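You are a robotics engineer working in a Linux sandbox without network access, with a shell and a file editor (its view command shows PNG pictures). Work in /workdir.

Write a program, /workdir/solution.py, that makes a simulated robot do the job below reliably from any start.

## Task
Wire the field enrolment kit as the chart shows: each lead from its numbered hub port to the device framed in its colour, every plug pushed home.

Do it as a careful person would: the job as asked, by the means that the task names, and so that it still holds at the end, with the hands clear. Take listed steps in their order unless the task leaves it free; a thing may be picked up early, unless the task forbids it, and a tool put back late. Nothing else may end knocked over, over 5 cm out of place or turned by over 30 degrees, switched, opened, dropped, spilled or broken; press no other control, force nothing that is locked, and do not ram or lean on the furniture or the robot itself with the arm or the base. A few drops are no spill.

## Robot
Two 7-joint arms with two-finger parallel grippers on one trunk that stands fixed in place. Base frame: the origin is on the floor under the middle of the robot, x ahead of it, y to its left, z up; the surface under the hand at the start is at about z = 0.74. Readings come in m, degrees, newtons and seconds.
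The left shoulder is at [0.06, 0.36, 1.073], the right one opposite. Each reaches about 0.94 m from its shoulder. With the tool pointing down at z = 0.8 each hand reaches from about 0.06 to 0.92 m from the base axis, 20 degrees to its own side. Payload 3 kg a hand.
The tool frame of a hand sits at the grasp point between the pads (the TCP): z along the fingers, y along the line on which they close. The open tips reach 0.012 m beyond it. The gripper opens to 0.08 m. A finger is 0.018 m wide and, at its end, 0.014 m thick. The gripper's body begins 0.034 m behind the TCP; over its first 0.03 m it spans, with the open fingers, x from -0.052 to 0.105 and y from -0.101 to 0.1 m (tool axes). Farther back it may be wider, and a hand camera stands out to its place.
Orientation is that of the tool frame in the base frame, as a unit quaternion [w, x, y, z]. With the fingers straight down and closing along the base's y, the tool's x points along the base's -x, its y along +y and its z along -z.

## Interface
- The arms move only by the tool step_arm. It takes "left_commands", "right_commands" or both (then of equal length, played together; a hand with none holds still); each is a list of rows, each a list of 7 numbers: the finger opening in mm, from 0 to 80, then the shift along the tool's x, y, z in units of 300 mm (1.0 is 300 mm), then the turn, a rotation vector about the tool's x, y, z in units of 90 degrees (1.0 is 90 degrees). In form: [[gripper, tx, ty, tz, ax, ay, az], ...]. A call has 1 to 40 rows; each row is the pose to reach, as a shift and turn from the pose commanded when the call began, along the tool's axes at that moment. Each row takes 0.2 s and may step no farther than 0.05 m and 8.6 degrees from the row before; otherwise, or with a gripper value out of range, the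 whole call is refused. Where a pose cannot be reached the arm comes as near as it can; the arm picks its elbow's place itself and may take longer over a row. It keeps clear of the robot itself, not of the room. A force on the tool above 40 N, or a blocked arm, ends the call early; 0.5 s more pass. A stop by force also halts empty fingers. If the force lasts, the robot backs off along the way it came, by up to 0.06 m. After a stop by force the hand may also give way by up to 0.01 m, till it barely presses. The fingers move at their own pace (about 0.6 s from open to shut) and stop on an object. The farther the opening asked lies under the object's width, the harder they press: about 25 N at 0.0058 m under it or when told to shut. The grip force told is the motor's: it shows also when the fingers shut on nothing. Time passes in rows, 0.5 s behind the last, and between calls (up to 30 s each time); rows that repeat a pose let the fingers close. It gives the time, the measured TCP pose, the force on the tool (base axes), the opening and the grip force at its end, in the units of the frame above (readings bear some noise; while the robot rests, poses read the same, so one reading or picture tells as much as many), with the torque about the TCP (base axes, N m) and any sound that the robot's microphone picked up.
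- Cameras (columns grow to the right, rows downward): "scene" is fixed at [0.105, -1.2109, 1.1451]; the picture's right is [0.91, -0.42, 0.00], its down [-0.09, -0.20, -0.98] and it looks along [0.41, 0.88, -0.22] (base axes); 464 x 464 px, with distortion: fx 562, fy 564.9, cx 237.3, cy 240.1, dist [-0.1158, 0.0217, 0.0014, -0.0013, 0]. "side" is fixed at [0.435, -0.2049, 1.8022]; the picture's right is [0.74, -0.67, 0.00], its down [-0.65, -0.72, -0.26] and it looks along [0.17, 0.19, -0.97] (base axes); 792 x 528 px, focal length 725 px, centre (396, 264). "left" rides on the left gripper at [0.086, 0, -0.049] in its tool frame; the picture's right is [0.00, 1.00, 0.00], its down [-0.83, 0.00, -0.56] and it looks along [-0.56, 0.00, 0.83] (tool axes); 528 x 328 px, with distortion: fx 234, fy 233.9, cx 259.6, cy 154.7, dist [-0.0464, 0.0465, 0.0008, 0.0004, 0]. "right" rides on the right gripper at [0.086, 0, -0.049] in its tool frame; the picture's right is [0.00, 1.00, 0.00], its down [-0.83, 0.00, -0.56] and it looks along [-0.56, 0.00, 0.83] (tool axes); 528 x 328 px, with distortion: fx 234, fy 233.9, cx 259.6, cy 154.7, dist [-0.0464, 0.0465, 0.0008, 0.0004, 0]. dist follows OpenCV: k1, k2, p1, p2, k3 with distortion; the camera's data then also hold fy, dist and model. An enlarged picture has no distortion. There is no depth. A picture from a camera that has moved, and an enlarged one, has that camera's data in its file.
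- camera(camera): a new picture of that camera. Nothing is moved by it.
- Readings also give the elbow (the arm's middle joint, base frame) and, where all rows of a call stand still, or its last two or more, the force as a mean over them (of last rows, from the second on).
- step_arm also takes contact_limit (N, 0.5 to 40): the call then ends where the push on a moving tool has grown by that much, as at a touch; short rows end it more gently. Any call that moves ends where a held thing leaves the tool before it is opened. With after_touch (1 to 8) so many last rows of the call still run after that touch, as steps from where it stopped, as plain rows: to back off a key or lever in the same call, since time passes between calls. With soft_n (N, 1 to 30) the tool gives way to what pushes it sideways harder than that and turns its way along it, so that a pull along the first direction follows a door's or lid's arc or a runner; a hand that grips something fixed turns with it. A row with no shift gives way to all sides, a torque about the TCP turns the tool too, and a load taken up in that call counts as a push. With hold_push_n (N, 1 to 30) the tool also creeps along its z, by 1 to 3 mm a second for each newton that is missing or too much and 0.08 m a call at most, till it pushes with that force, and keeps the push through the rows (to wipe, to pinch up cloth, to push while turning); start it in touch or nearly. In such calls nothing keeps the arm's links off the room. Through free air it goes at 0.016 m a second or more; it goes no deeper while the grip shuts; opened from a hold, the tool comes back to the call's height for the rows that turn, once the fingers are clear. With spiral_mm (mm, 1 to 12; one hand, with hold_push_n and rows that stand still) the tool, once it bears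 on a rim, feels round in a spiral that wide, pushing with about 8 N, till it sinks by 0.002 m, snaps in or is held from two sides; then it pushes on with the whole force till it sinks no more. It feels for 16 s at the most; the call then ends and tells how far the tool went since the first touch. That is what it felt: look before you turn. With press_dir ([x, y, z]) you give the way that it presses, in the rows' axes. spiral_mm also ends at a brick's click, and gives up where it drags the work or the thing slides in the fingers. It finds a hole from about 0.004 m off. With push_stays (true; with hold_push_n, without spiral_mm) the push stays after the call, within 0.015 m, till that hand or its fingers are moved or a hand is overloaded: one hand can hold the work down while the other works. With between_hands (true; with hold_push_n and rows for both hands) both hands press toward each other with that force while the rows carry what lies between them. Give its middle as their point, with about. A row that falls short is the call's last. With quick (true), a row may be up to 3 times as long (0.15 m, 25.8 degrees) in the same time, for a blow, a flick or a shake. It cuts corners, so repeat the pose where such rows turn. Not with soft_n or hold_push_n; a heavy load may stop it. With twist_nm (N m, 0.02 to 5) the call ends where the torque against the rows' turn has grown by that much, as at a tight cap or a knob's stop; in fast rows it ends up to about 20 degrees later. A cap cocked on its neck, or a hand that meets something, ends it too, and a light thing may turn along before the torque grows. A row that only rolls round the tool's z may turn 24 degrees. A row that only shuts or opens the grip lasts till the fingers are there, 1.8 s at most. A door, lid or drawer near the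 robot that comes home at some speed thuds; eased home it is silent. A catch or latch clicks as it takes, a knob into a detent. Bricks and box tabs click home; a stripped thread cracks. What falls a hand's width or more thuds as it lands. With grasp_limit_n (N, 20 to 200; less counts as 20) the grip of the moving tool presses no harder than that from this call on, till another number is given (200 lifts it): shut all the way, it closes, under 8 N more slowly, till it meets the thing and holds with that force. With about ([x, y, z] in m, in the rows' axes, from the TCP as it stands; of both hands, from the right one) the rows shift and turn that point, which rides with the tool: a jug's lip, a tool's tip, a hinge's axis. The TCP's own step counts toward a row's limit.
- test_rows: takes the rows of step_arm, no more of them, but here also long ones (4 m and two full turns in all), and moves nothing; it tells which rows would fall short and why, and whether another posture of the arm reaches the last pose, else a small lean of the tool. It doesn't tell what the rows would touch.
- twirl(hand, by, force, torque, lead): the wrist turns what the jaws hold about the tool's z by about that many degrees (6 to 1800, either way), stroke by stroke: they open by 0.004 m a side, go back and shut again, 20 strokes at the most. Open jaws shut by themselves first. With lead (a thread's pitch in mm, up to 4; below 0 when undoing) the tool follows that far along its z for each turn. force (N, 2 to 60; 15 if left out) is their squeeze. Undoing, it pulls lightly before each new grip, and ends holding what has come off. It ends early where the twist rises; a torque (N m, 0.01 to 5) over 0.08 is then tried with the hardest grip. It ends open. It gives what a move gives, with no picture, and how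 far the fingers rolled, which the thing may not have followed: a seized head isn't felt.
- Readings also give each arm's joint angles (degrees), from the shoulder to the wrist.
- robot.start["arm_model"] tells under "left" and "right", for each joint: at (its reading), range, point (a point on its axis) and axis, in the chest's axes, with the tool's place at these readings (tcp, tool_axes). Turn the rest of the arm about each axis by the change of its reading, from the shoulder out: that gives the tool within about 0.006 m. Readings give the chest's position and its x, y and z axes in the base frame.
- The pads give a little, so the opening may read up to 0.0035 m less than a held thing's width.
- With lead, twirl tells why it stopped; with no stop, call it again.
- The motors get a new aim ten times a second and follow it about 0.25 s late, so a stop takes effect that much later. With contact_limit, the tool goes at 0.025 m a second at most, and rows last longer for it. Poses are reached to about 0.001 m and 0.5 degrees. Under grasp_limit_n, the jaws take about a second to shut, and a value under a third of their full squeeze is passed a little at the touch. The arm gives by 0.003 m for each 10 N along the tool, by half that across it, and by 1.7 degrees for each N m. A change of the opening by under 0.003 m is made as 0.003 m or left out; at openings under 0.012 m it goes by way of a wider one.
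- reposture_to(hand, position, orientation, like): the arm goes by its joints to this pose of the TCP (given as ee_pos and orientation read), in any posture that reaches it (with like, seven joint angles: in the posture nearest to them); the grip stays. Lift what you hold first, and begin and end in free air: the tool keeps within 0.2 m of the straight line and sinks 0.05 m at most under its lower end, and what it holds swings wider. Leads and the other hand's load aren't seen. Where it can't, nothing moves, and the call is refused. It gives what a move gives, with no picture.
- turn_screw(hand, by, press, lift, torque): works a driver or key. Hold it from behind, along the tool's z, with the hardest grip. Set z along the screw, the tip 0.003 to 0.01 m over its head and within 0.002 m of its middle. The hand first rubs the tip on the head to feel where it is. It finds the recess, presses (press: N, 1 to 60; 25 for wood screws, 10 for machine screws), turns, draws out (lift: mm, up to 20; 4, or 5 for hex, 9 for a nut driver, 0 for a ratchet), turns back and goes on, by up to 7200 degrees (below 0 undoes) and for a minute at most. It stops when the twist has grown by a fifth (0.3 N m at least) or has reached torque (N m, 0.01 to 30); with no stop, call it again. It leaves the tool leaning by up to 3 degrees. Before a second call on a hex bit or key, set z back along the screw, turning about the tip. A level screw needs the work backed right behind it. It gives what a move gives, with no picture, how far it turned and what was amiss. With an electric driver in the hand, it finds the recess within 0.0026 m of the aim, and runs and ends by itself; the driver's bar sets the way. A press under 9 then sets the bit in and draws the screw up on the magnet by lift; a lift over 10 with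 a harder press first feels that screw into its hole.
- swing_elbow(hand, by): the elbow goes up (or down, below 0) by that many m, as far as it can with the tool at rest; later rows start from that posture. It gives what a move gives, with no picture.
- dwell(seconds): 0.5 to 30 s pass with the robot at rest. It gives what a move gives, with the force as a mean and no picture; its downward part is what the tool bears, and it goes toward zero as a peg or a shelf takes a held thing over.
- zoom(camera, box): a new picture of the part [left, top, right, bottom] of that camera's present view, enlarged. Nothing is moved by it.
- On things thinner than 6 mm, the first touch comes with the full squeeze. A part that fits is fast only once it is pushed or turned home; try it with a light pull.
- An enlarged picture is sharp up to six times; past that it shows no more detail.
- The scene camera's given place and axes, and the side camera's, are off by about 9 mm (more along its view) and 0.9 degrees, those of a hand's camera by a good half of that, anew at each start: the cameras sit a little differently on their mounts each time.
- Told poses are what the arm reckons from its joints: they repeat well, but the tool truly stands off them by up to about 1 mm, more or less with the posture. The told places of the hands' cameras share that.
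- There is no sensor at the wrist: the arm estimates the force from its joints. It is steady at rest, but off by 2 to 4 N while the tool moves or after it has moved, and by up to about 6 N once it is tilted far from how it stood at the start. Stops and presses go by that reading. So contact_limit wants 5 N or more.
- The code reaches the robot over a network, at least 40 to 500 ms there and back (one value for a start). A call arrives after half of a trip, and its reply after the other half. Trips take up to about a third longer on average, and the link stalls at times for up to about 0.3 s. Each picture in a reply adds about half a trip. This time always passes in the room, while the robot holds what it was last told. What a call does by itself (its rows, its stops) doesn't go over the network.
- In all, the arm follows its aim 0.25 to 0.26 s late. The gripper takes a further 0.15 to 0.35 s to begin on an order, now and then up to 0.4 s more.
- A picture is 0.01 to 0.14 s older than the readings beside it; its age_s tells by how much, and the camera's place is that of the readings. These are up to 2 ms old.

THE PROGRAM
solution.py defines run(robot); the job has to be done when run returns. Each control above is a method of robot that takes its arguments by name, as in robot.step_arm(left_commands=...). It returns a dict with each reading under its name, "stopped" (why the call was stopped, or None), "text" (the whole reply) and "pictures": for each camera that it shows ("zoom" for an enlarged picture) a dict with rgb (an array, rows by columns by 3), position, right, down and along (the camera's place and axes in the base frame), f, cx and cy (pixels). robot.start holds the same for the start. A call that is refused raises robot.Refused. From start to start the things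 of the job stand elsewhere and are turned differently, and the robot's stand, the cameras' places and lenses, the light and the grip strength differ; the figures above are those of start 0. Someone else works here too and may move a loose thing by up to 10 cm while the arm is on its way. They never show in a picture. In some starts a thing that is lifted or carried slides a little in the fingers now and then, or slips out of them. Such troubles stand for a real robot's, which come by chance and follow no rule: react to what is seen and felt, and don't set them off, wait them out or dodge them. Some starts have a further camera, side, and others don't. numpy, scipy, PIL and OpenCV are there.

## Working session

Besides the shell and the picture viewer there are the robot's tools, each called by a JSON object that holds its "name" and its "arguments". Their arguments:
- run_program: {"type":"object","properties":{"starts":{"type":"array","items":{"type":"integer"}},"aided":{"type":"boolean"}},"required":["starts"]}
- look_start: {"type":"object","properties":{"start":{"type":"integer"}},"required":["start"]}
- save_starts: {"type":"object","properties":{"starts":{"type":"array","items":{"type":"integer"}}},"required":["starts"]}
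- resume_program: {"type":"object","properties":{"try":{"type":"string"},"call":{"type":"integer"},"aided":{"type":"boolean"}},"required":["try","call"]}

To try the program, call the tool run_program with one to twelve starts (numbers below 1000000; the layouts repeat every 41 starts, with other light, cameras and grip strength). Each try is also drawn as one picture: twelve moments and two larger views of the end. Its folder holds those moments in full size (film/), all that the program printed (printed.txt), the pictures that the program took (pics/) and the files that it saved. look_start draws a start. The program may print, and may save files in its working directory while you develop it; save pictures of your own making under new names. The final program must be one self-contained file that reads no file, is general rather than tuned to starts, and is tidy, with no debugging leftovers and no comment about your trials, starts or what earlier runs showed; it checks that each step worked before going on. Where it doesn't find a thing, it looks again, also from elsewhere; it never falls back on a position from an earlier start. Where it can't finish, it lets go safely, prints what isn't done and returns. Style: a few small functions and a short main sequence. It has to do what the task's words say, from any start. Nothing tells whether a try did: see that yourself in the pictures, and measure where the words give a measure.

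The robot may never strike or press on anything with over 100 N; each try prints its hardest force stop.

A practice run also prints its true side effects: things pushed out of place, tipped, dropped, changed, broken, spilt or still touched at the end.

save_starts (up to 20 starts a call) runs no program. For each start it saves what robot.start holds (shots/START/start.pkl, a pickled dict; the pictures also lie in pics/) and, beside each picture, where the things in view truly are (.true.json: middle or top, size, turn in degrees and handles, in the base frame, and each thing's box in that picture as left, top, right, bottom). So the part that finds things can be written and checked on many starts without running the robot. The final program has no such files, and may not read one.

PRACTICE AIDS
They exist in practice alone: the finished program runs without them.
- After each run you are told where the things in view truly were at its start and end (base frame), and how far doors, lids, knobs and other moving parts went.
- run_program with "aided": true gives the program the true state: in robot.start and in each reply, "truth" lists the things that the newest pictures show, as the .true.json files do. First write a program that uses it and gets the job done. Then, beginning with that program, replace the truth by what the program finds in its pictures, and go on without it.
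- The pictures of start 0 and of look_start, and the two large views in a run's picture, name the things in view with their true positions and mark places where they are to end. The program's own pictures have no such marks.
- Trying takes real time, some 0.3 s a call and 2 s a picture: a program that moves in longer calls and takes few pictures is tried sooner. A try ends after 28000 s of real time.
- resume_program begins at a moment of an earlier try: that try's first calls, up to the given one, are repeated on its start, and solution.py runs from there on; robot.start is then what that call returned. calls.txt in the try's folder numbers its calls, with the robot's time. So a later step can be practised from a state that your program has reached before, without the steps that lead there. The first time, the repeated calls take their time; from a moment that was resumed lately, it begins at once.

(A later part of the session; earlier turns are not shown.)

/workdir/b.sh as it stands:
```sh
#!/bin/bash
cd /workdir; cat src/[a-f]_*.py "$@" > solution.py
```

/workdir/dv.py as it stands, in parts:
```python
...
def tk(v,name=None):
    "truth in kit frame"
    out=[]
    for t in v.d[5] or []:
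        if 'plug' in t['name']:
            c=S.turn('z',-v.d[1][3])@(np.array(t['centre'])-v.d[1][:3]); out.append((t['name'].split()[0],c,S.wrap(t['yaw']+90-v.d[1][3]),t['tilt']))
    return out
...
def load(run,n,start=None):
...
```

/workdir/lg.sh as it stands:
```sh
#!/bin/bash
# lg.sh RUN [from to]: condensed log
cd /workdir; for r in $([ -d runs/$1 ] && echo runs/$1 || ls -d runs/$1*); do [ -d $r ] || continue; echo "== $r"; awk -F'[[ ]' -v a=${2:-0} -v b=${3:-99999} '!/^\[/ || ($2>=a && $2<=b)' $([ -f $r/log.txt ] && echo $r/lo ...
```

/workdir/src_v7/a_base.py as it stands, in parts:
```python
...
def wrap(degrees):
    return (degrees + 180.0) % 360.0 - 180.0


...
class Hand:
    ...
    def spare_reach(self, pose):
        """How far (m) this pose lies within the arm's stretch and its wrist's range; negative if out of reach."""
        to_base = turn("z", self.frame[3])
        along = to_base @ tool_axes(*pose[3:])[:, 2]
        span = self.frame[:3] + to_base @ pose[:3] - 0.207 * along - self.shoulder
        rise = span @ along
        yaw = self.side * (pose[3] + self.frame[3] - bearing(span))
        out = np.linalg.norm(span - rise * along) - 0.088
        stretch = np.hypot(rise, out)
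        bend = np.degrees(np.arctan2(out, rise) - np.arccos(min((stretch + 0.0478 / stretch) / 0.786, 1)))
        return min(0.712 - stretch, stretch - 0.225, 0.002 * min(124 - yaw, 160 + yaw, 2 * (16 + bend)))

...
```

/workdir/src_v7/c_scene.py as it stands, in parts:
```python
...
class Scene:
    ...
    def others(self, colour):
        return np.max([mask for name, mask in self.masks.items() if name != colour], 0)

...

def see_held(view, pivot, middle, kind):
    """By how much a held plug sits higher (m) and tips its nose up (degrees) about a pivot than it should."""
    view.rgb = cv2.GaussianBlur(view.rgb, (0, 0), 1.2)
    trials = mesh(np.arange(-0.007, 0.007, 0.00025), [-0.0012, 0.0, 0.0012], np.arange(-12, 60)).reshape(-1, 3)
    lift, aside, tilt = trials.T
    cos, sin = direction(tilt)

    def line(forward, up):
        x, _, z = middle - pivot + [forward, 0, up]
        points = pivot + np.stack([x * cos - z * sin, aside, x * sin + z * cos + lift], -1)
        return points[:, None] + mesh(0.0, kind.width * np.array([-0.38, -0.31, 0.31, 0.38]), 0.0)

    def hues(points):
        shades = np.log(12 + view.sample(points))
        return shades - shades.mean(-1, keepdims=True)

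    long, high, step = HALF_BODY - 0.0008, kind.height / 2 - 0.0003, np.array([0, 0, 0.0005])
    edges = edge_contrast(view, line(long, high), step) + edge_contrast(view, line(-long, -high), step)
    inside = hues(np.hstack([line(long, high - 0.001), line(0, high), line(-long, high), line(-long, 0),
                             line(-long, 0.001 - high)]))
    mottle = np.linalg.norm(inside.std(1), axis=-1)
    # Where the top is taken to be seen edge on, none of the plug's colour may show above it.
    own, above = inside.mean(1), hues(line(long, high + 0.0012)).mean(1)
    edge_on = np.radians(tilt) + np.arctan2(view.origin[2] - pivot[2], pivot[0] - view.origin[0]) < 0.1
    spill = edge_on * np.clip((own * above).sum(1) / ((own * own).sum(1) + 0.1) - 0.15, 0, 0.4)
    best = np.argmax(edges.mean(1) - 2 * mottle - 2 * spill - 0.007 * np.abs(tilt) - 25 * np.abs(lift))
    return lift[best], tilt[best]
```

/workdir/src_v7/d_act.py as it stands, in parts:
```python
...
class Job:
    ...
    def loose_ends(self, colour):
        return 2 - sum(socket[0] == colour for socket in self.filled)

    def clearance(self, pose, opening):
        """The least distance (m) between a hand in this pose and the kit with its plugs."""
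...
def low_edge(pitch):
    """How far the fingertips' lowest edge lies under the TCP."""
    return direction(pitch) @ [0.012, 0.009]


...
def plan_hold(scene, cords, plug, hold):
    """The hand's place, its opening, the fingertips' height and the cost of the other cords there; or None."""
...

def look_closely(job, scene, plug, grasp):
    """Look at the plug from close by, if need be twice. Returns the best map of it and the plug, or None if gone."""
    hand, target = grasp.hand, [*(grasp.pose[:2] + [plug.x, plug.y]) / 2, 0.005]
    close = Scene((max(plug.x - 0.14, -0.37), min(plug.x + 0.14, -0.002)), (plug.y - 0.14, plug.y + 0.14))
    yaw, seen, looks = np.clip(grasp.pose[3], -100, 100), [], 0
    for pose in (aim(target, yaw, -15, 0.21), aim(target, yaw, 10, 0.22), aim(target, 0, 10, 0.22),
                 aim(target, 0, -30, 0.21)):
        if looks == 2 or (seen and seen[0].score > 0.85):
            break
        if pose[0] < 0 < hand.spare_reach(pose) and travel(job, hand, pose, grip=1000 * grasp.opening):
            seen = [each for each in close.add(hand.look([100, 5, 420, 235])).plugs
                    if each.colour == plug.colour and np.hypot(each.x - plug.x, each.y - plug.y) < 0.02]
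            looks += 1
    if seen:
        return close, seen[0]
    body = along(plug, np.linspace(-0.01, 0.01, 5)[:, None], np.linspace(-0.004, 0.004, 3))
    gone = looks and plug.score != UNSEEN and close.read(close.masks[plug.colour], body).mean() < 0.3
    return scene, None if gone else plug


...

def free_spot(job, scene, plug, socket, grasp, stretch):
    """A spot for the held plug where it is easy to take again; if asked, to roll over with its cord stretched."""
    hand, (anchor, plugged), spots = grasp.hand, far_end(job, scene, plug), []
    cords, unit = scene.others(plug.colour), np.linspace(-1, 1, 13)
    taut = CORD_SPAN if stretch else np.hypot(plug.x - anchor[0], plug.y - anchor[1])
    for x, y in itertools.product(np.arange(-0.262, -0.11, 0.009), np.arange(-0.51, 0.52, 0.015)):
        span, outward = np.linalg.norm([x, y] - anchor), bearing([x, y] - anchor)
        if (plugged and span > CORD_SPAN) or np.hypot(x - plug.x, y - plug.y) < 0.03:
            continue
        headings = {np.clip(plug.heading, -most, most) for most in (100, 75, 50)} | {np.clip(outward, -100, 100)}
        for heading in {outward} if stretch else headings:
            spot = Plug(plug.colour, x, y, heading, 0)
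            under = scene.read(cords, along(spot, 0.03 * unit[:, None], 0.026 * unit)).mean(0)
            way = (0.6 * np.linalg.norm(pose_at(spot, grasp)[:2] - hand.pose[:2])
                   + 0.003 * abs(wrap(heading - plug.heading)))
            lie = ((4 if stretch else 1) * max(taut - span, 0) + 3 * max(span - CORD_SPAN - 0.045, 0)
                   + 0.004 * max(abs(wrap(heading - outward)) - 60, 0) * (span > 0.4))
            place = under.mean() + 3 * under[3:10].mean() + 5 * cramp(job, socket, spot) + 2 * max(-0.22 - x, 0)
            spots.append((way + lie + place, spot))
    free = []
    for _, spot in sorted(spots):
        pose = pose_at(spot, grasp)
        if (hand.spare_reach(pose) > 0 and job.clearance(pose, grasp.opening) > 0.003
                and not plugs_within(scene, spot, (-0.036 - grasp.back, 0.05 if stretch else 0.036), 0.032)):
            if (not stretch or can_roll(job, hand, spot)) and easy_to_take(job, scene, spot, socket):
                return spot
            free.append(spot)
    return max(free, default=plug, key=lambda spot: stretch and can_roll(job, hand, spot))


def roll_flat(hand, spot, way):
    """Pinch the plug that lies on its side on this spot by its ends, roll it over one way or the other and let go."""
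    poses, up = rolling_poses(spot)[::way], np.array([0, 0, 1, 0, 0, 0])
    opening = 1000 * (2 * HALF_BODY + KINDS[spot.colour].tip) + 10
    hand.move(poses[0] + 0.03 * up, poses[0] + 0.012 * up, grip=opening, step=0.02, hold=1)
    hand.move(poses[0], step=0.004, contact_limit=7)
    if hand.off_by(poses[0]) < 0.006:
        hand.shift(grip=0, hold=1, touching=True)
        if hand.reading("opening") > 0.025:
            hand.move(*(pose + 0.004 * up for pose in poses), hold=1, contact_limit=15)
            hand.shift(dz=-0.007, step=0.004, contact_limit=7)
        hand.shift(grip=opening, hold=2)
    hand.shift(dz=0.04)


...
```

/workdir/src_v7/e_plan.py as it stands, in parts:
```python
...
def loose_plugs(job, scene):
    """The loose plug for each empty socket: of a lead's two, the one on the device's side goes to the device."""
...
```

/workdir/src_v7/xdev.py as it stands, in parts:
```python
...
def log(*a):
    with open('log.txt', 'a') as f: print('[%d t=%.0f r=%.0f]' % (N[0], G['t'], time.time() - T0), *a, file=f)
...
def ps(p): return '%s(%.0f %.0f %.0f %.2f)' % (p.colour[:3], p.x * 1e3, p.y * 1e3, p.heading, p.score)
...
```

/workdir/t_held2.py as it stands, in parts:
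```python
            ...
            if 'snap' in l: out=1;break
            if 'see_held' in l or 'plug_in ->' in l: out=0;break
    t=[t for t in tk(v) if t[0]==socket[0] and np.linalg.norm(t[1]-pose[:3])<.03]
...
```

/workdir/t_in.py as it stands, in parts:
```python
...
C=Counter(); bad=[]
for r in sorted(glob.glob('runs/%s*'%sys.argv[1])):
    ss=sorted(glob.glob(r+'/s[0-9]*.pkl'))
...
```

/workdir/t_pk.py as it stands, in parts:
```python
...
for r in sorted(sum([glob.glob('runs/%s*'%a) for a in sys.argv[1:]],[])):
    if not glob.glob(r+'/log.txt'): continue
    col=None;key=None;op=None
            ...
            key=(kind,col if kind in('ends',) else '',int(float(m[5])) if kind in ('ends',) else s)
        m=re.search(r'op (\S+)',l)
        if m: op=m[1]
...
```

```bash
cd /workdir && cat > sm.py <<'EOF'
#!/usr/bin/env python3
"""sm.py run [colour filter]: one line per attempt"""
import sys,re,glob
flt=sys.argv[2:] 
for r in sorted(glob.glob('runs/%s'%sys.argv[1]) or glob.glob('runs/%s*'%sys.argv[1])):
    if not glob.glob(r+'/log.txt'): continue
    out=[];cur=None
    for l in open(r+'/log.txt'):
        m=re.match(r'\[(\d+) t=(\d+) r=(\d+)\] (.*)',l)
        if not m: continue
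        n,t,rr,x=m.groups(); x=x.strip()
        o=re.search(r'op (\S+)',x)
        if o: op=o[1]
        if x.startswith('handle'):
            a=re.match(r'handle (\S+ \S+ \S+) (\S+)\) (\w+) (\w) \(.*\) (b\S+ s\S+ c\S+) ?(\w*)',x); cur=['%s %s) %s %s'%(n,a[1],a[3][:3],a[6][:1])]; out.append(cur)
        elif x.startswith('reseat'): cur=[n+' '+x]; out.append(cur)
        elif cur is None: continue
        elif x.startswith('look_closely -> None'): cur.append('GONE')
        elif x.startswith('look_closely') and 'SURVEY' in x: cur.append('NOLOOK')
        elif x.startswith('pick -> MISS'): cur.append('MISS'+op)
        elif x.startswith('pick -> ok'): cur.append('op'+op)
        elif x.startswith('pick '): a=x.split(); cur.append('%s p%.0f %s %s'%(a[1],float(a[6]),a[8],a[9])); op='-'
        elif x.startswith('see_held'): cur.append('h'+x.split('lift ')[1].replace(' tilt ','/'))
        elif x.startswith('plug_in ->'): cur.append('IN' if 'True' in x else 'FAIL')
        elif x.startswith('free_spot'): cur.append('lay'+re.search(r'\((-\S+ \S+ \S+)',x)[1].replace(' ',',')+('(side)' if 'True' in x else ''))
        elif x.startswith('roll_flat'): cur.append('rolled%.0f'%(1e3*float(x.split('->')[1])))
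        elif x.startswith('>') and 'pop' in x: cur.append('POP')
        elif x.startswith('>') and ('force' in x or 'blocked' in x): cur.append('FORCE')
        elif x.startswith('>') and ('left the' in x or 'slip' in x or 'thud' in x): cur.append('SLIP')
        elif x.startswith('>') and 'out of reach' in x and 'reach' not in cur: cur.append('reach')
    print('==',r,len(out),'attempts; real',rr,'s')
    for c in out:
        if not flt or any(f in ' '.join(c) for f in flt): print('  ',' '.join(c))
EOF
python3 sm.py 027_start15; python3 sm.py 027_start20; python3 sm.py 027_start17
```

```text
== runs/027_start15 31 attempts; real 1901 s
   38 red(-31 166 91) dev A l p25 b0 s-90 op28.6 lay-118,390,90
   53 blu(-88 127 74) hub  r p25 b0 s-90 op28.6 lay-136,105,74
   71 blu(-136 107 77) hub  r p14 b6 s0 op14.0 h0.3/-1 IN
   95 red(-103 -158 -34) hub  l p14 b6 s0 op11.0 h2.0/-4 IN
   116 ora(-115 -234 -82) hub  l p14 b6 s0 op16.0 h-0.2/0 IN
   137 yel(-170 166 80) hub  r p14 b6 s0 op16.0 h0.5/0 IN
   160 whi(-16 235 88) hub 
   166 pur(-231 252 90) hub  r p14 b6 s0 op19.0 h-0.2/0 IN
   188 gre(-248 -199 -78) hub  l p14 b6 s0 op15.7 h-0.2/-1 IN
   209 pur(-209 -324 -81) dev A r p28 b10 s0 op19.1 lay-235,-360,-80
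   225 ora(-68 393 97) dev  l p25 b0 s-90 op28.7 lay-118,435,98
   239 ora(-116 436 97) dev  l p14 b10 s0 op16.2 h2.8/-6 IN
   261 yel(-189 -389 -79) dev  r p14 b6 s0 op16.1 h0.0/0 IN
   282 whi(-55 -310 -86) dev  r p25 b0 s90 op28.6 lay-118,-300,-90
   296 whi(-118 -301 -90) dev  r p14 b6 s0 op16.1 h0.0/1 IN
   317 whi(-28 176 66) hub  r p30 b72 s-35 MISS2.0
   331 whi(-16 169 57) hub  l p30 b96 s-35 MISS-
   341 whi(-16 168 57) hub  r p30 b96 s-35 MISS-
   353 whi(-16 168 57) hub  l p30 b96 s-35 MISS-
   363 whi(-16 169 57) hub  r p30 b96 s-35 MISS-
   375 gre(-248 354 66) dev  l p14 b6 s0 op16.0 h-0.2/0 IN
   396 blu(-24 -409 -90) dev  r p25 b0 s90 op28.6 lay-118,-510,-94
   410 blu(-116 -510 -91) dev  r p14 b6 s0 op14.2 h0.3/0 IN
   430 red(-163 358 67) dev  l p14 b6 s0 op11.0 h0.3/0 IN
   451 pur(-239 -352 -68) dev  r p32 b9 s0 op19.1 h-0.2/2 IN
   473 whi(-16 169 58) hub  l p30 b96 s-35 POP MISS0.0
   486 ora(-23 98 32) hub  r p14 b76 s0 op2.4 lay-118,150,32 FORCE POP
   502 ora(-83 85 26) dev A SLIP r p14 b6 s0 op15.8 lay-235,345,25
   519 ora(-144 -200 -47) hub  r p14 b6 s0 op16.3 h-1.2/5 h2.0/-5 FAIL lay-235,-195,-47
   553 ora(-234 -195 -50) hub  l p14 b6 s0 op16.2 h3.8/-12 IN
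   576 ora(-132 273 -11) dev  r p28 b10 s0 op16.1 h-2.7/3 IN
== runs/027_start20 19 attempts; real 1339 s
   36 blu(-79 186 84) hub A r p25 b0 s-90 op28.6 lay-199,120,84
   54 whi(-59 179 88) hub  r p25 b0 s-90 op28.6 lay-244,135,90
   72 whi(-244 135 94) hub  r p14 b6 s0 op16.1 h0.0/1 IN
   97 blu(-202 130 104) hub  r p14 b6 s0 op14.3 h0.0/0 IN
   119 ora(-115 -260 -90) hub  l p25 b0 s90 op28.6 lay-190,-255,-93
   137 ora(-188 -257 -102) hub  l p14 b6 s0 op16.1 h0.3/0 IN
   159 yel(-133 286 90) hub  r p14 b6 s0 op16.1 h-0.2/0 IN
   183 red(-189 -188 -92) hub  l p14 b6 s0 op11.1 h-0.5/0 IN
   205 pur(-227 193 88) hub  r p14 b6 s0 op19.1 h0.3/-1 IN
   227 gre(-292 -256 -92) hub  l p14 b6 s0 op16.1 h-0.2/0 IN
   251 ora(-73 401 124) dev  r p25 b0 s-90 op28.6 lay-118,375,100
   267 ora(-104 407 123) dev  r p23 b7 s0 op16.1 h-1.0/5 h-0.7/0 IN
   296 yel(-159 -281 -101) dev  r p14 b6 s0 op16.1 h-0.2/1 IN
   318 gre(-255 332 60) dev  r p14 b6 s0 op16.1 h-0.2/0 IN
   340 blu(-82 -452 -81) dev  r p25 b0 s90 op28.6 lay-118,-450,-82
   354 blu(-115 -454 -82) dev  r p14 b6 s0 op14.3 h0.3/-1 IN
   375 red(-152 428 56) dev  l p14 b6 s0 op11.1 h-0.5/0 IN
   397 pur(-225 -409 -69) dev  r p14 b6 s0 op19.1 lay-181,-435,-100
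   413 pur(-179 -439 -81) dev  r p28 b10 s0 op19.2 h0.8/-1 IN
== runs/027_start17 35 attempts; real 2516 s
   38 red(-185 272 89) dev A l p14 b6 s0 op11.2 lay-181,375,90
   52 ora(-112 170 96) dev A l p14 b6 s0 op16.2 lay-118,345,91
   67 blu(-116 -270 -105) dev A r p14 b6 s0 op17.0 lay-181,-510,-97(side) rolled1
   86 whi(-41 284 85) hub  l p25 b0 s-90 op28.7 lay-154,270,87
   100 whi(-151 274 95) hub  l p14 b6 s0 op16.2 h0.0/0 IN
   120 ora(-75 -197 -84) hub  r p30 b0 s42 op16.2 lay-145,-150,-84
   135 ora(-137 -178 -50) hub  r p14 b6 s0 op16.2 h-0.2/1 IN
   157 yel(-19 198 54) hub  l p30 b96 s-35 op2.7 lay-145,210,56
   172 yel(-108 153 9) hub  r p14 b6 s0 op16.2 h2.3/2 IN
   193 blu(-97 -4 22) hub  r p14 b6 s0 MISS19.6
   209 blu(-96 -2 19) hub  r p14 b10 s0 op16.0 lay-199,30,93(side)
   229 blu(-94 14 43) hub  r p14 b92 s0 op3.1 lay-118,75,36
   246 blu(-110 55 14) hub  r p14 b6 s0 MISS19.6
   258 blu(-112 50 17) hub  r p23 b7 s0 op15.6 h-0.2/1 IN
   284 red(-199 -173 -95) hub  l p14 b6 s0 op11.2 h0.5/0 IN
   304 pur(-226 189 84) hub  r p14 b6 s0 op19.2 h0.8/-2 IN
   324 gre(-290 -188 -79) hub  r p14 b6 s0 op16.2 h1.0/-1 IN
   347 blu(-235 -124 -81) dev A r p23 b7 s0 op14.3 lay-217,-270,-83
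   362 blu(-215 -235 -88) dev A r p14 b6 s0 op14.3 lay-217,-300,-88
   376 yel(-135 -298 -91) dev  r p14 b6 s0 op16.2 h0.3/1 IN
   396 ora(-142 79 95) dev  r p32 b9 s0 op16.2 SLIP FAIL
   411 ora(-73 135 69) dev  l p25 b0 s-90 op28.9 lay-118,150,70
   427 ora(-99 135 76) dev  r p25 b0 s-90 op28.7 lay-136,135,78
   443 ora(-127 125 82) dev  l p25 b0 s-90 op28.7 lay-154,105,86
   458 ora(-153 106 84) dev  l p14 b10 s0 op16.2 FORCE FAIL
   470 whi(-34 -296 -105) dev  r p25 b0 s90 op28.7 lay-118,-300,-100
   484 whi(-114 -301 -116) dev  r p14 b10 s0 op16.2 h-0.2/0 IN
   504 ora(-36 98 24) dev 
   514 gre(-230 351 65) dev  l p14 b6 s0 op16.3 h0.0/0 IN
   535 blu(-216 -252 -90) dev  r p14 b10 s0 op14.3 h0.3/-1 IN
   556 red(-217 259 88) dev  l p14 b10 s0 op11.2 h0.0/2 IN
   576 pur(-261 -402 -65) dev  r p28 b10 s0 op19.2 h0.0/0 reach h0.5/0 FAIL lay-118,-465,-65
   609 pur(-84 -448 -29) dev  r p32 b9 s0 op19.4 h0.3/0 IN
   630 ora(-37 102 20) dev  l p14 b76 s0 MISS0.0
   645 ora(-37 103 23) dev  r p30 b72 s-35 MISS24.7
```

```bash
cd /workdir && python3 ends.py 0.65 027_start15 027_start17 027_start19 027_start20
```

```text
(no output)
```

View /workdir/v/m.png

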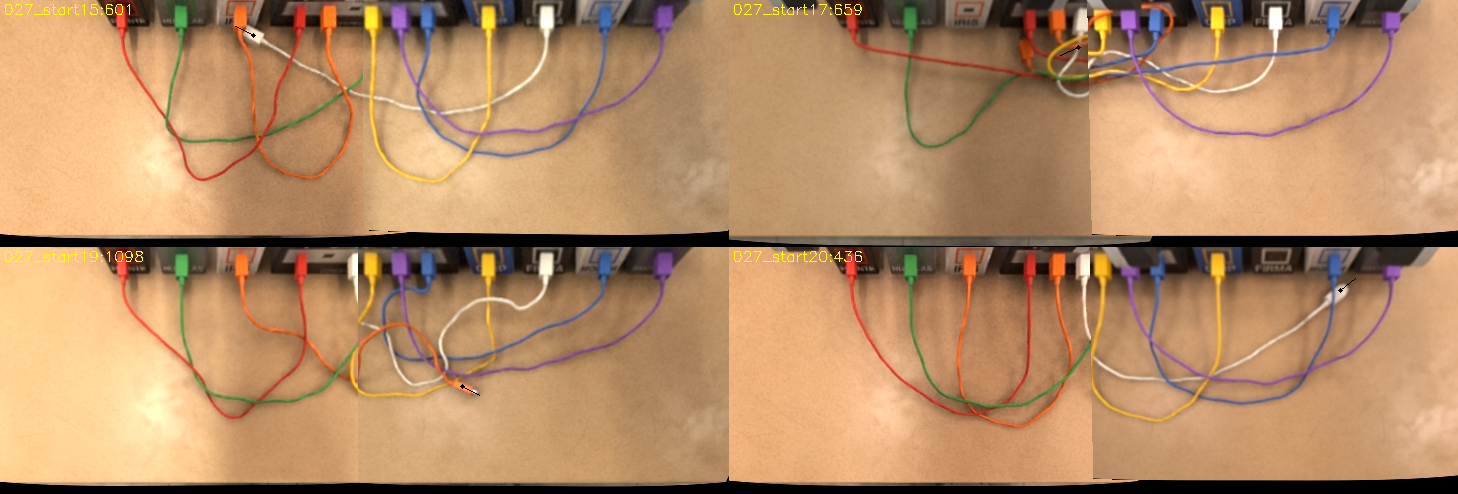

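```bash
cd /workdir && ./b.sh && cat > t_why.py <<'EOF'
"t_why.py RUN CALL colour end: why holds are rejected"
import sys
from dv import *
job,sc,views=load(sys.argv[1],int(sys.argv[2])); socket=(sys.argv[3],sys.argv[4])
ends=[[p for p in sc.plugs if p.colour==c] for c in S.KINDS]
sc.plugs=[p for c,ps in zip(S.KINDS,ends) for p in ps[:job.loose_ends(c)]]
plug=S.loose_plugs(job,sc)[socket]; print(plug,[(n,(c*1e3).round(),round(h)) for n,c,h,_ in tk(views[-1]) if n==socket[0]])
cords=sc.others(plug.colour); out=[]
for hold in S.HOLDS:
    plan=S.plan_hold(sc,cords,plug,hold); s='p%d b%.0f l%.0f s%d:'%(hold.pitch,hold.back*1e3,hold.left*1e3,hold.spin)
    if not plan: out.append(s+'plug'); continue
    place,opening,height,crowd=plan; r=[]
    for hand in job.hands:
        yaw=S.wrap(place.heading+45*hand.side)-45*hand.side
        pose=np.array([place.x,place.y,height+S.low_edge(hold.pitch),yaw,hold.pitch,0]); r.append('%.0f'%(1e3*hand.spare_reach(pose)))
    c=job.clearance(pose,opening)
    if c>-float(sys.argv[5] if len(sys.argv)>5 else 8)/1e3: out.append(s+' clr%.1f reach%s cr%.2f'%(c*1e3,'/'.join(r),crowd))
print(' | '.join(out))
EOF
ls runs/027_start15/s1[56]*.pkl runs/027_start20/s[23]*.pkl; python3 t_why.py 027_start15 160 white hub; python3 t_why.py 027_start15 166 white hub; python3 t_why.py 027_start20 318 white device; W=200 ./lg.sh 027_start15 160 166; python3 ends.py 0.65 027_start15:38 027_start15:160 027_start20:36 027_start20:72 027_start20:97 027_start20:159 027_start20:183 027_start20:318
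```

```text
runs/027_start15/s160.pkl
runs/027_start15/s166.pkl
runs/027_start20/s205.pkl
runs/027_start20/s227.pkl
runs/027_start20/s251.pkl
runs/027_start20/s267.pkl
runs/027_start20/s296.pkl
runs/027_start20/s318.pkl
runs/027_start20/s340.pkl
runs/027_start20/s354.pkl
runs/027_start20/s375.pkl
runs/027_start20/s397.pkl
Plug(colour='white', x=np.float64(-0.01633333333333307), y=np.float64(0.23466666666666744), heading=np.float64(88.0), score=np.float64(0.785783109529804)) [('white', array([-17., 235.,   5.]), 87), ('white', array([ -57., -309.,    6.]), -90)]
p25 b0 l8 s-90: clr-2.1 reach46/-13 cr0.00 | p32 b0 l10 s-90: clr6.1 reach0/-4 cr0.00 | p32 b0 l14 s-90: clr9.4 reach-2/-3 cr0.00
Plug(colour='white', x=np.float64(-0.013333333333333069), y=np.float64(0.23400000000000076), heading=np.float64(77.0), score=np.float64(0.8008401495461678)) [('white', array([-17., 235.,   5.]), 87), ('white', array([ -57., -309.,    6.]), -90)]
p25 b0 l8 s-90: clr-4.2 reach47/-27 cr0.00 | p32 b0 l10 s-90: clr0.3 reach2/-22 cr0.00 | p32 b0 l14 s-90: clr2.8 reach-1/-21 cr0.00
Plug(colour='white', x=np.float64(-0.02899999999999975), y=np.float64(-0.37733333333333313), heading=np.float64(-47.0), score=np.float64(0.8071769350912955)) [('white', array([-16.,  38.,  40.]), 0), ('white', array([ -34., -374.,    5.]), -48)]
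p30 b0 l0 s42: clr8.8 reach-134/-9 cr0.00 | p14 b76 l0 s0: clr-6.2 reach-64/94 cr0.06 | p14 b92 l0 s0: clr-3.4 reach-48/102 cr0.57 | p30 b48 l0 s35: clr31.4 reach-79/-32 cr0.00 | p30 b72 l0 s35: clr20.0 reach-55/-40 cr0.00 | p30 b96 l0 s35: clr14.9 reach-22/-29 cr0.39 | p30 b96 l0 s145: clr-7.4 reach-179/114 cr0.42
== runs/027_start15
[160 448] survey -> 10: ora(-69 393 98 0.99) yel(-193 -376 -98 0.92)
[160 448] handle whi(-16 235 88 0.79) hub l (-26.5 235 19.7 -2 32 0) b0 s-90 c1.00 
[162 451] look_closely -> whi(-16 235 85 0.99)
[166 458] survey -> 10: whi(-13 234 77 0.80)
[166 458] handle pur(-231 252 90 1.00) hub r (-231 246 17.8 90 14 0) b6 s0 c0.11 
```

View /workdir/v/m.png

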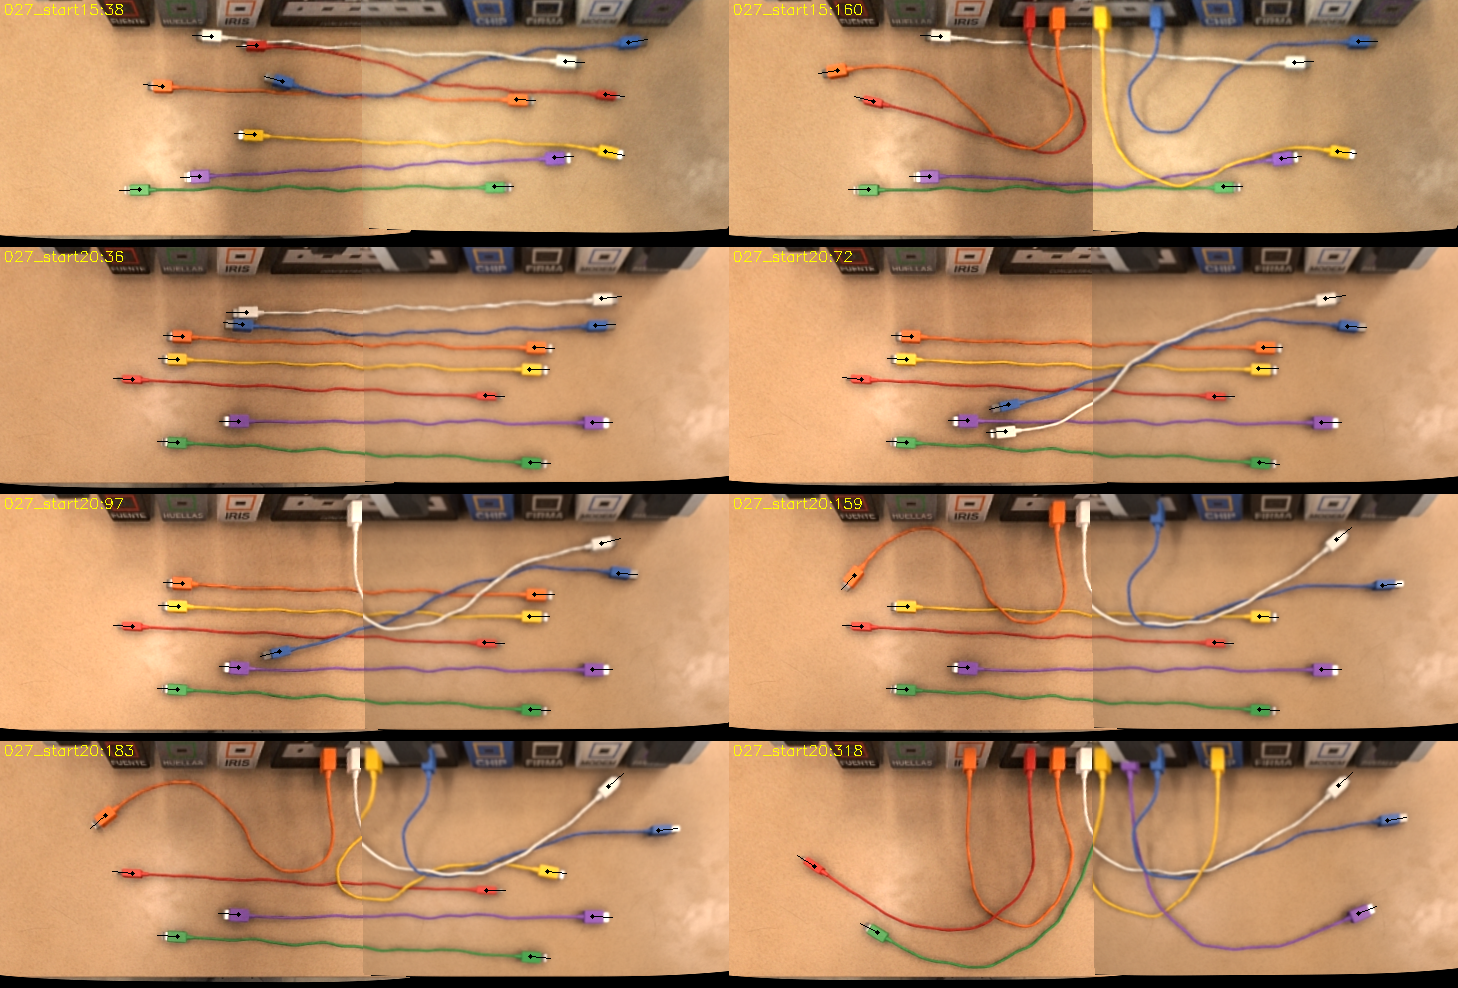

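```bash
cd /workdir && python3 ends.py 0.65 027_start17:67 027_start17:86 027_start17:120 027_start17:157 027_start17:172 027_start17:193 027_start17:229 027_start17:246 027_start17:284 027_start17:304 027_start17:347 027_start17:396 && python3 sm.py 027_start19
```

```text
== runs/027_start19 54 attempts; real 4785 s
   38 whi(-47 276 91) hub  l p25 b0 s-90 op28.9 lay-118,270,50
   52 whi(-112 276 64) hub  l p14 b6 s0 op16.4 h0.0/1 IN
   79 ora(-35 -161 -84) hub  r p25 b0 s90 op28.9 lay-118,-135,-80
   94 ora(-122 -138 -93) hub  l p14 b6 s0 op16.4 h0.8/3 IN
   120 blu(-94 167 92) hub  l p30 b0 s-138 op14.6 lay-118,195,75
   135 blu(-120 201 118) hub  r p14 b6 s0 op14.6 h0.3/0 IN FORCE FORCE POP
   163 ora(-117 -2 126) dev A l p14 b3 s180 op16.4 lay-118,345,100
   177 ora(-21 -9 3) hub  r p14 b92 s0 MISS0.0
   194 ora(-20 -9 1) hub  r p30 b96 s-35 op3.1 lay-118,105,14
   214 ora(-110 55 19) hub  l p14 b10 s0 op10.4 lay-235,-150,-104(side) rolled1
   239 ora(-222 -154 -61) hub  r p14 b60 s180 op3.1 lay-235,-75,-52
   254 yel(-164 335 91) hub  l p14 b6 s0 op16.4 h-1.0/2 IN
   279 ora(-90 190 87) dev A r p25 b0 s-90 op28.9 lay-145,270,89
   295 red(-192 -195 -89) hub  l p14 b6 s0 op11.2 h1.0/-1 IN
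   316 pur(-198 291 93) hub  l p14 b6 s0 op19.2 h-0.2/0 IN
   341 ora(-125 175 87) dev A l p14 b10 s0 op16.1 lay-127,345,87 SLIP
   359 gre(-253 -237 -81) hub  l p14 b6 s0 op16.1 h0.3/0 IN
   381 ora(-143 225 102) dev A l p23 b7 s0 op16.1 lay-145,345,100
   397 whi(-152 -78 -67) dev A l p14 b10 s0 op16.4 lay-127,-285,-67
   413 red(-237 65 105) dev A r p14 b6 s0 op11.2 lay-217,270,100
   429 whi(-119 -124 -61) dev A l p14 b44 s0 op2.9 lay-118,-315,-64
   445 red(-207 59 97) dev A r p23 b7 s0 op11.2 lay-217,270,98
   464 whi(-130 -119 -57) dev A l p14 b10 s0 op16.1 lay-127,-270,-56
   479 red(-207 108 90) dev A l p14 b6 s0 op11.2 lay-217,270,90
   496 ora(-129 234 99) dev A r p23 b7 s0 op16.1 lay-217,345,75
   526 blu(-204 -121 -70) dev A l p14 b6 s0 op14.3 lay-208,-300,-69
   541 pur(-242 -237 -68) dev A r p28 b10 s0 op19.2 lay-217,-375,-68
   562 yel(-177 -243 -64) dev  l p14 b6 s0 op16.4 h1.0/0 IN
   587 ora(-226 319 119) dev  l p14 b10 s0 MISS21.8
   604 ora(-226 319 118) dev  l p23 b7 s0 op16.4 h0.0/-1 IN
   631 whi(-124 -172 -72) dev  l p14 b10 s0 op17.9 lay-262,-330,-122(side)
   649 whi(-118 -171 -66) dev  l p14 b6 s0 op15.9 h1.3/-2 h0.8/0 SLIP FAIL
   680 reseat ('white', 'device')
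   694 gre(-263 335 76) dev  r p14 b6 s0 op16.4 lay-217,315,76
   710 gre(-217 316 70) dev  l p14 b6 s0 op16.4 h-0.7/3 IN
   732 blu(-202 -302 -95) dev  l p14 b10 s0 op14.3 h1.0/0 IN
   756 red(-192 42 88) dev  r p14 b6 s0 MISS16.9
   768 red(-185 43 90) dev  r p14 b10 s0 op11.2 lay-208,180,86
   786 red(-208 139 104) dev  r p23 b7 s0 op11.2 lay-190,255,100
   802 red(-189 253 99) dev  l p14 b6 s0 op11.4 h0.5/0 IN reach
   826 pur(-219 -358 -88) dev  r p14 b6 s0 op19.5 lay-172,-435,-90
   844 pur(-172 -437 -87) dev  r p28 b10 s0 op19.2 h-0.2/0 IN
   867 ora(-80 93 66) hub  NOLOOK r p30 b48 s-35 op2.9 lay-118,135,66
   897 ora(-16 179 0) hub  GONE
   905 ora(-146 -117 161) hub  r p14 b-9 s0 op18.2 lay-244,30,-142(side) rolled-1
   928 ora(-252 -35 162) hub  l p14 b6 s0 MISS21.6
   941 ora(-254 -30 167) hub  r p14 b6 s0 MISS21.6
   952 ora(-254 -25 -158) hub  l p23 b7 s0 MISS21.8
   964 ora(-254 -32 -152) hub  l p14 b10 s0 MISS12.5
   976 ora(-258 -40 -169) hub  l p32 b9 s0 op16.9 h5.5/23 h1.0/-6 FAIL lay-217,-75,-100
   1016 ora(-220 -53 -27) hub  r p14 b10 s0 op10.9 lay-217,-59,-21(side)
   1033 ora(-221 -60 -23) hub  r p14 b6 s0 op10.4 lay-219,-58,-20(side)
   1050 ora(-222 -60 -25) hub  l p14 b6 s0 op10.4 lay-199,-270,-110(side) rolled1
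   1077 ora(-172 -150 -109) hub  l p23 b7 s0 op10.1 lay-199,-270,-110(side) rolled-1
```

View /workdir/v/m.png

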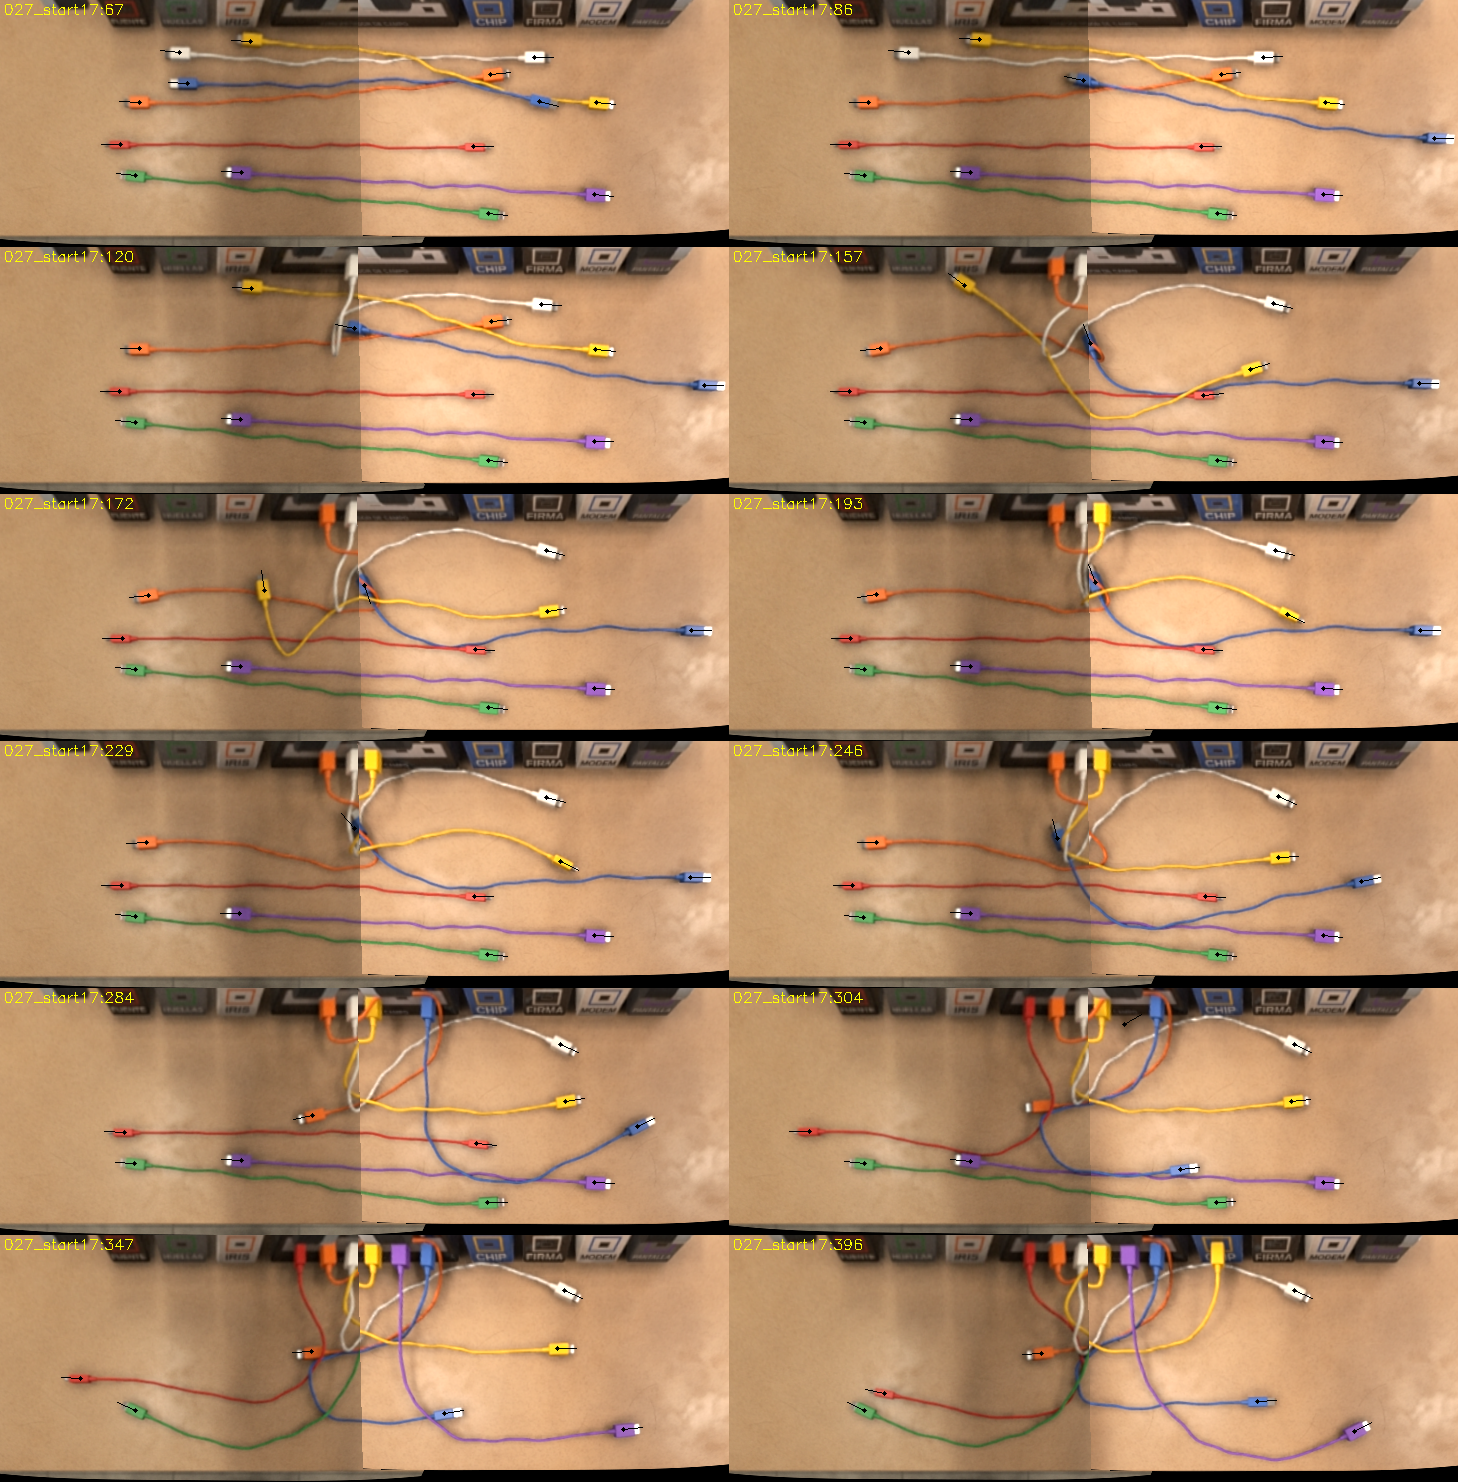

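```bash
cd /workdir && W=190 ./lg.sh 027_start19 135 163; python3 ends.py 0.65 027_start19:38 027_start19:79 027_start19:94 027_start19:120 027_start19:135 027_start19:163 027_start19:214 027_start19:254 027_start19:295 027_start19:381
```

```text
== runs/027_start19
[135 374] survey -> 12: whi(-35 41 -22 0.90) ora(-84 440 126 0.94) blu(-120 201 118 0.92) blu(-57 -331 -85 0.91)
[135 374] handle blu(-120 201 118 0.92) hub r (-116.9 195.9 17.8 118 14 0) b6 s0 c0.03 
[138 380] look_closely -> blu(-121 203 113 0.88)
[138 380] pick r (-118.8 197.6 14.8 113 14 0) b6 s0 c0.01
[141 384] r to (-118.8 197.6 14.8 113 14 0) at (-118.5 197.9 14.8 113 14 0) F [ 2. 2. -1.] op 20.3 
[142 387] r to (-118.7 197.7 14.8) at (-118.5 197.9 14.8 113 14 0) F [ 2. 2. -1.] op 14.6 
[142 387] pick -> ok
[142 387] plug_in ('blue', 'hub')
[144 418] see_held -> lift 0.3 tilt 0
[146 436] r to (-21 -114 48 0 14 0) at (-26.2 -114.1 48.4 -0.2 13.9 0.3) F [ 1. -1. -1.] op 14.3 STOP
[147 440] r to (-21.4) at (-25.8 -114.1 48.5 -0.2 13.7 0) F [-10. -4. 3.] op 14.3 
[148 443] r to (-19.8) at (-25.2 -113.9 48.4 -0.3 13.7 0) F [-12. -6. 4.] op 14.3 
[149 447] r to (-18) at (-22.6 -113.9 48.4 -0.3 13.7 0) F [-10. -4. 3.] op 14.3 
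[150 451] > heard: snap
[150 451] r to (-14.1) at (-20.5 -114 48.4 -0.2 13.7 0) F [-13. -3. 4.] op 14.3 
[151 453] r to (-20.5) at (-20.5 -114.1 48.4 -0.2 13.9 0.3) F [ 1. 1. -0.] op 14.3 
[153 460] plug_in -> True
[154 469] > stopped in row 4 (right hand): the force on the tool passed its limit at 60 N (the readings are from after the stop); the commanded pose is now the me
[154 469] r to (-165 -250 280 0 -15 0) at (-71.8 -117.8 157.4 1.1 8.5 2.7) F [ 4. 11. -7.] op 49.9 STOP
[155 482] > stopped in row 4 (right hand): the force on the tool passed its limit at 49 N (the readings are from after the stop); the commanded pose is now the me
[155 482] r to (-200 -117.8 270 0 0 0) at (-100.3 -97.9 178.7 1.6 7.9 4.6) F [ 3. 7. -4.] op 70.7 STOP
[156 489] > heard: pop
[156 489] unwind right J[45,15,-8,130,-2,26,39] J[0,-22,0,142,0,60,0]
[163 501] survey -> 12: whi(-100 40 121 0.88) ora(-17 -6 29 0.83) blu(-72 -337 -74 0.96) ora(-117 -2 126 0.86) ^ora10 ^ora10
[163 501] handle ora(-117 -2 126 0.86) device l (-115.6 -4.8 14.8 -54 14 0) b3 s180 c1.19 ASIDE
```

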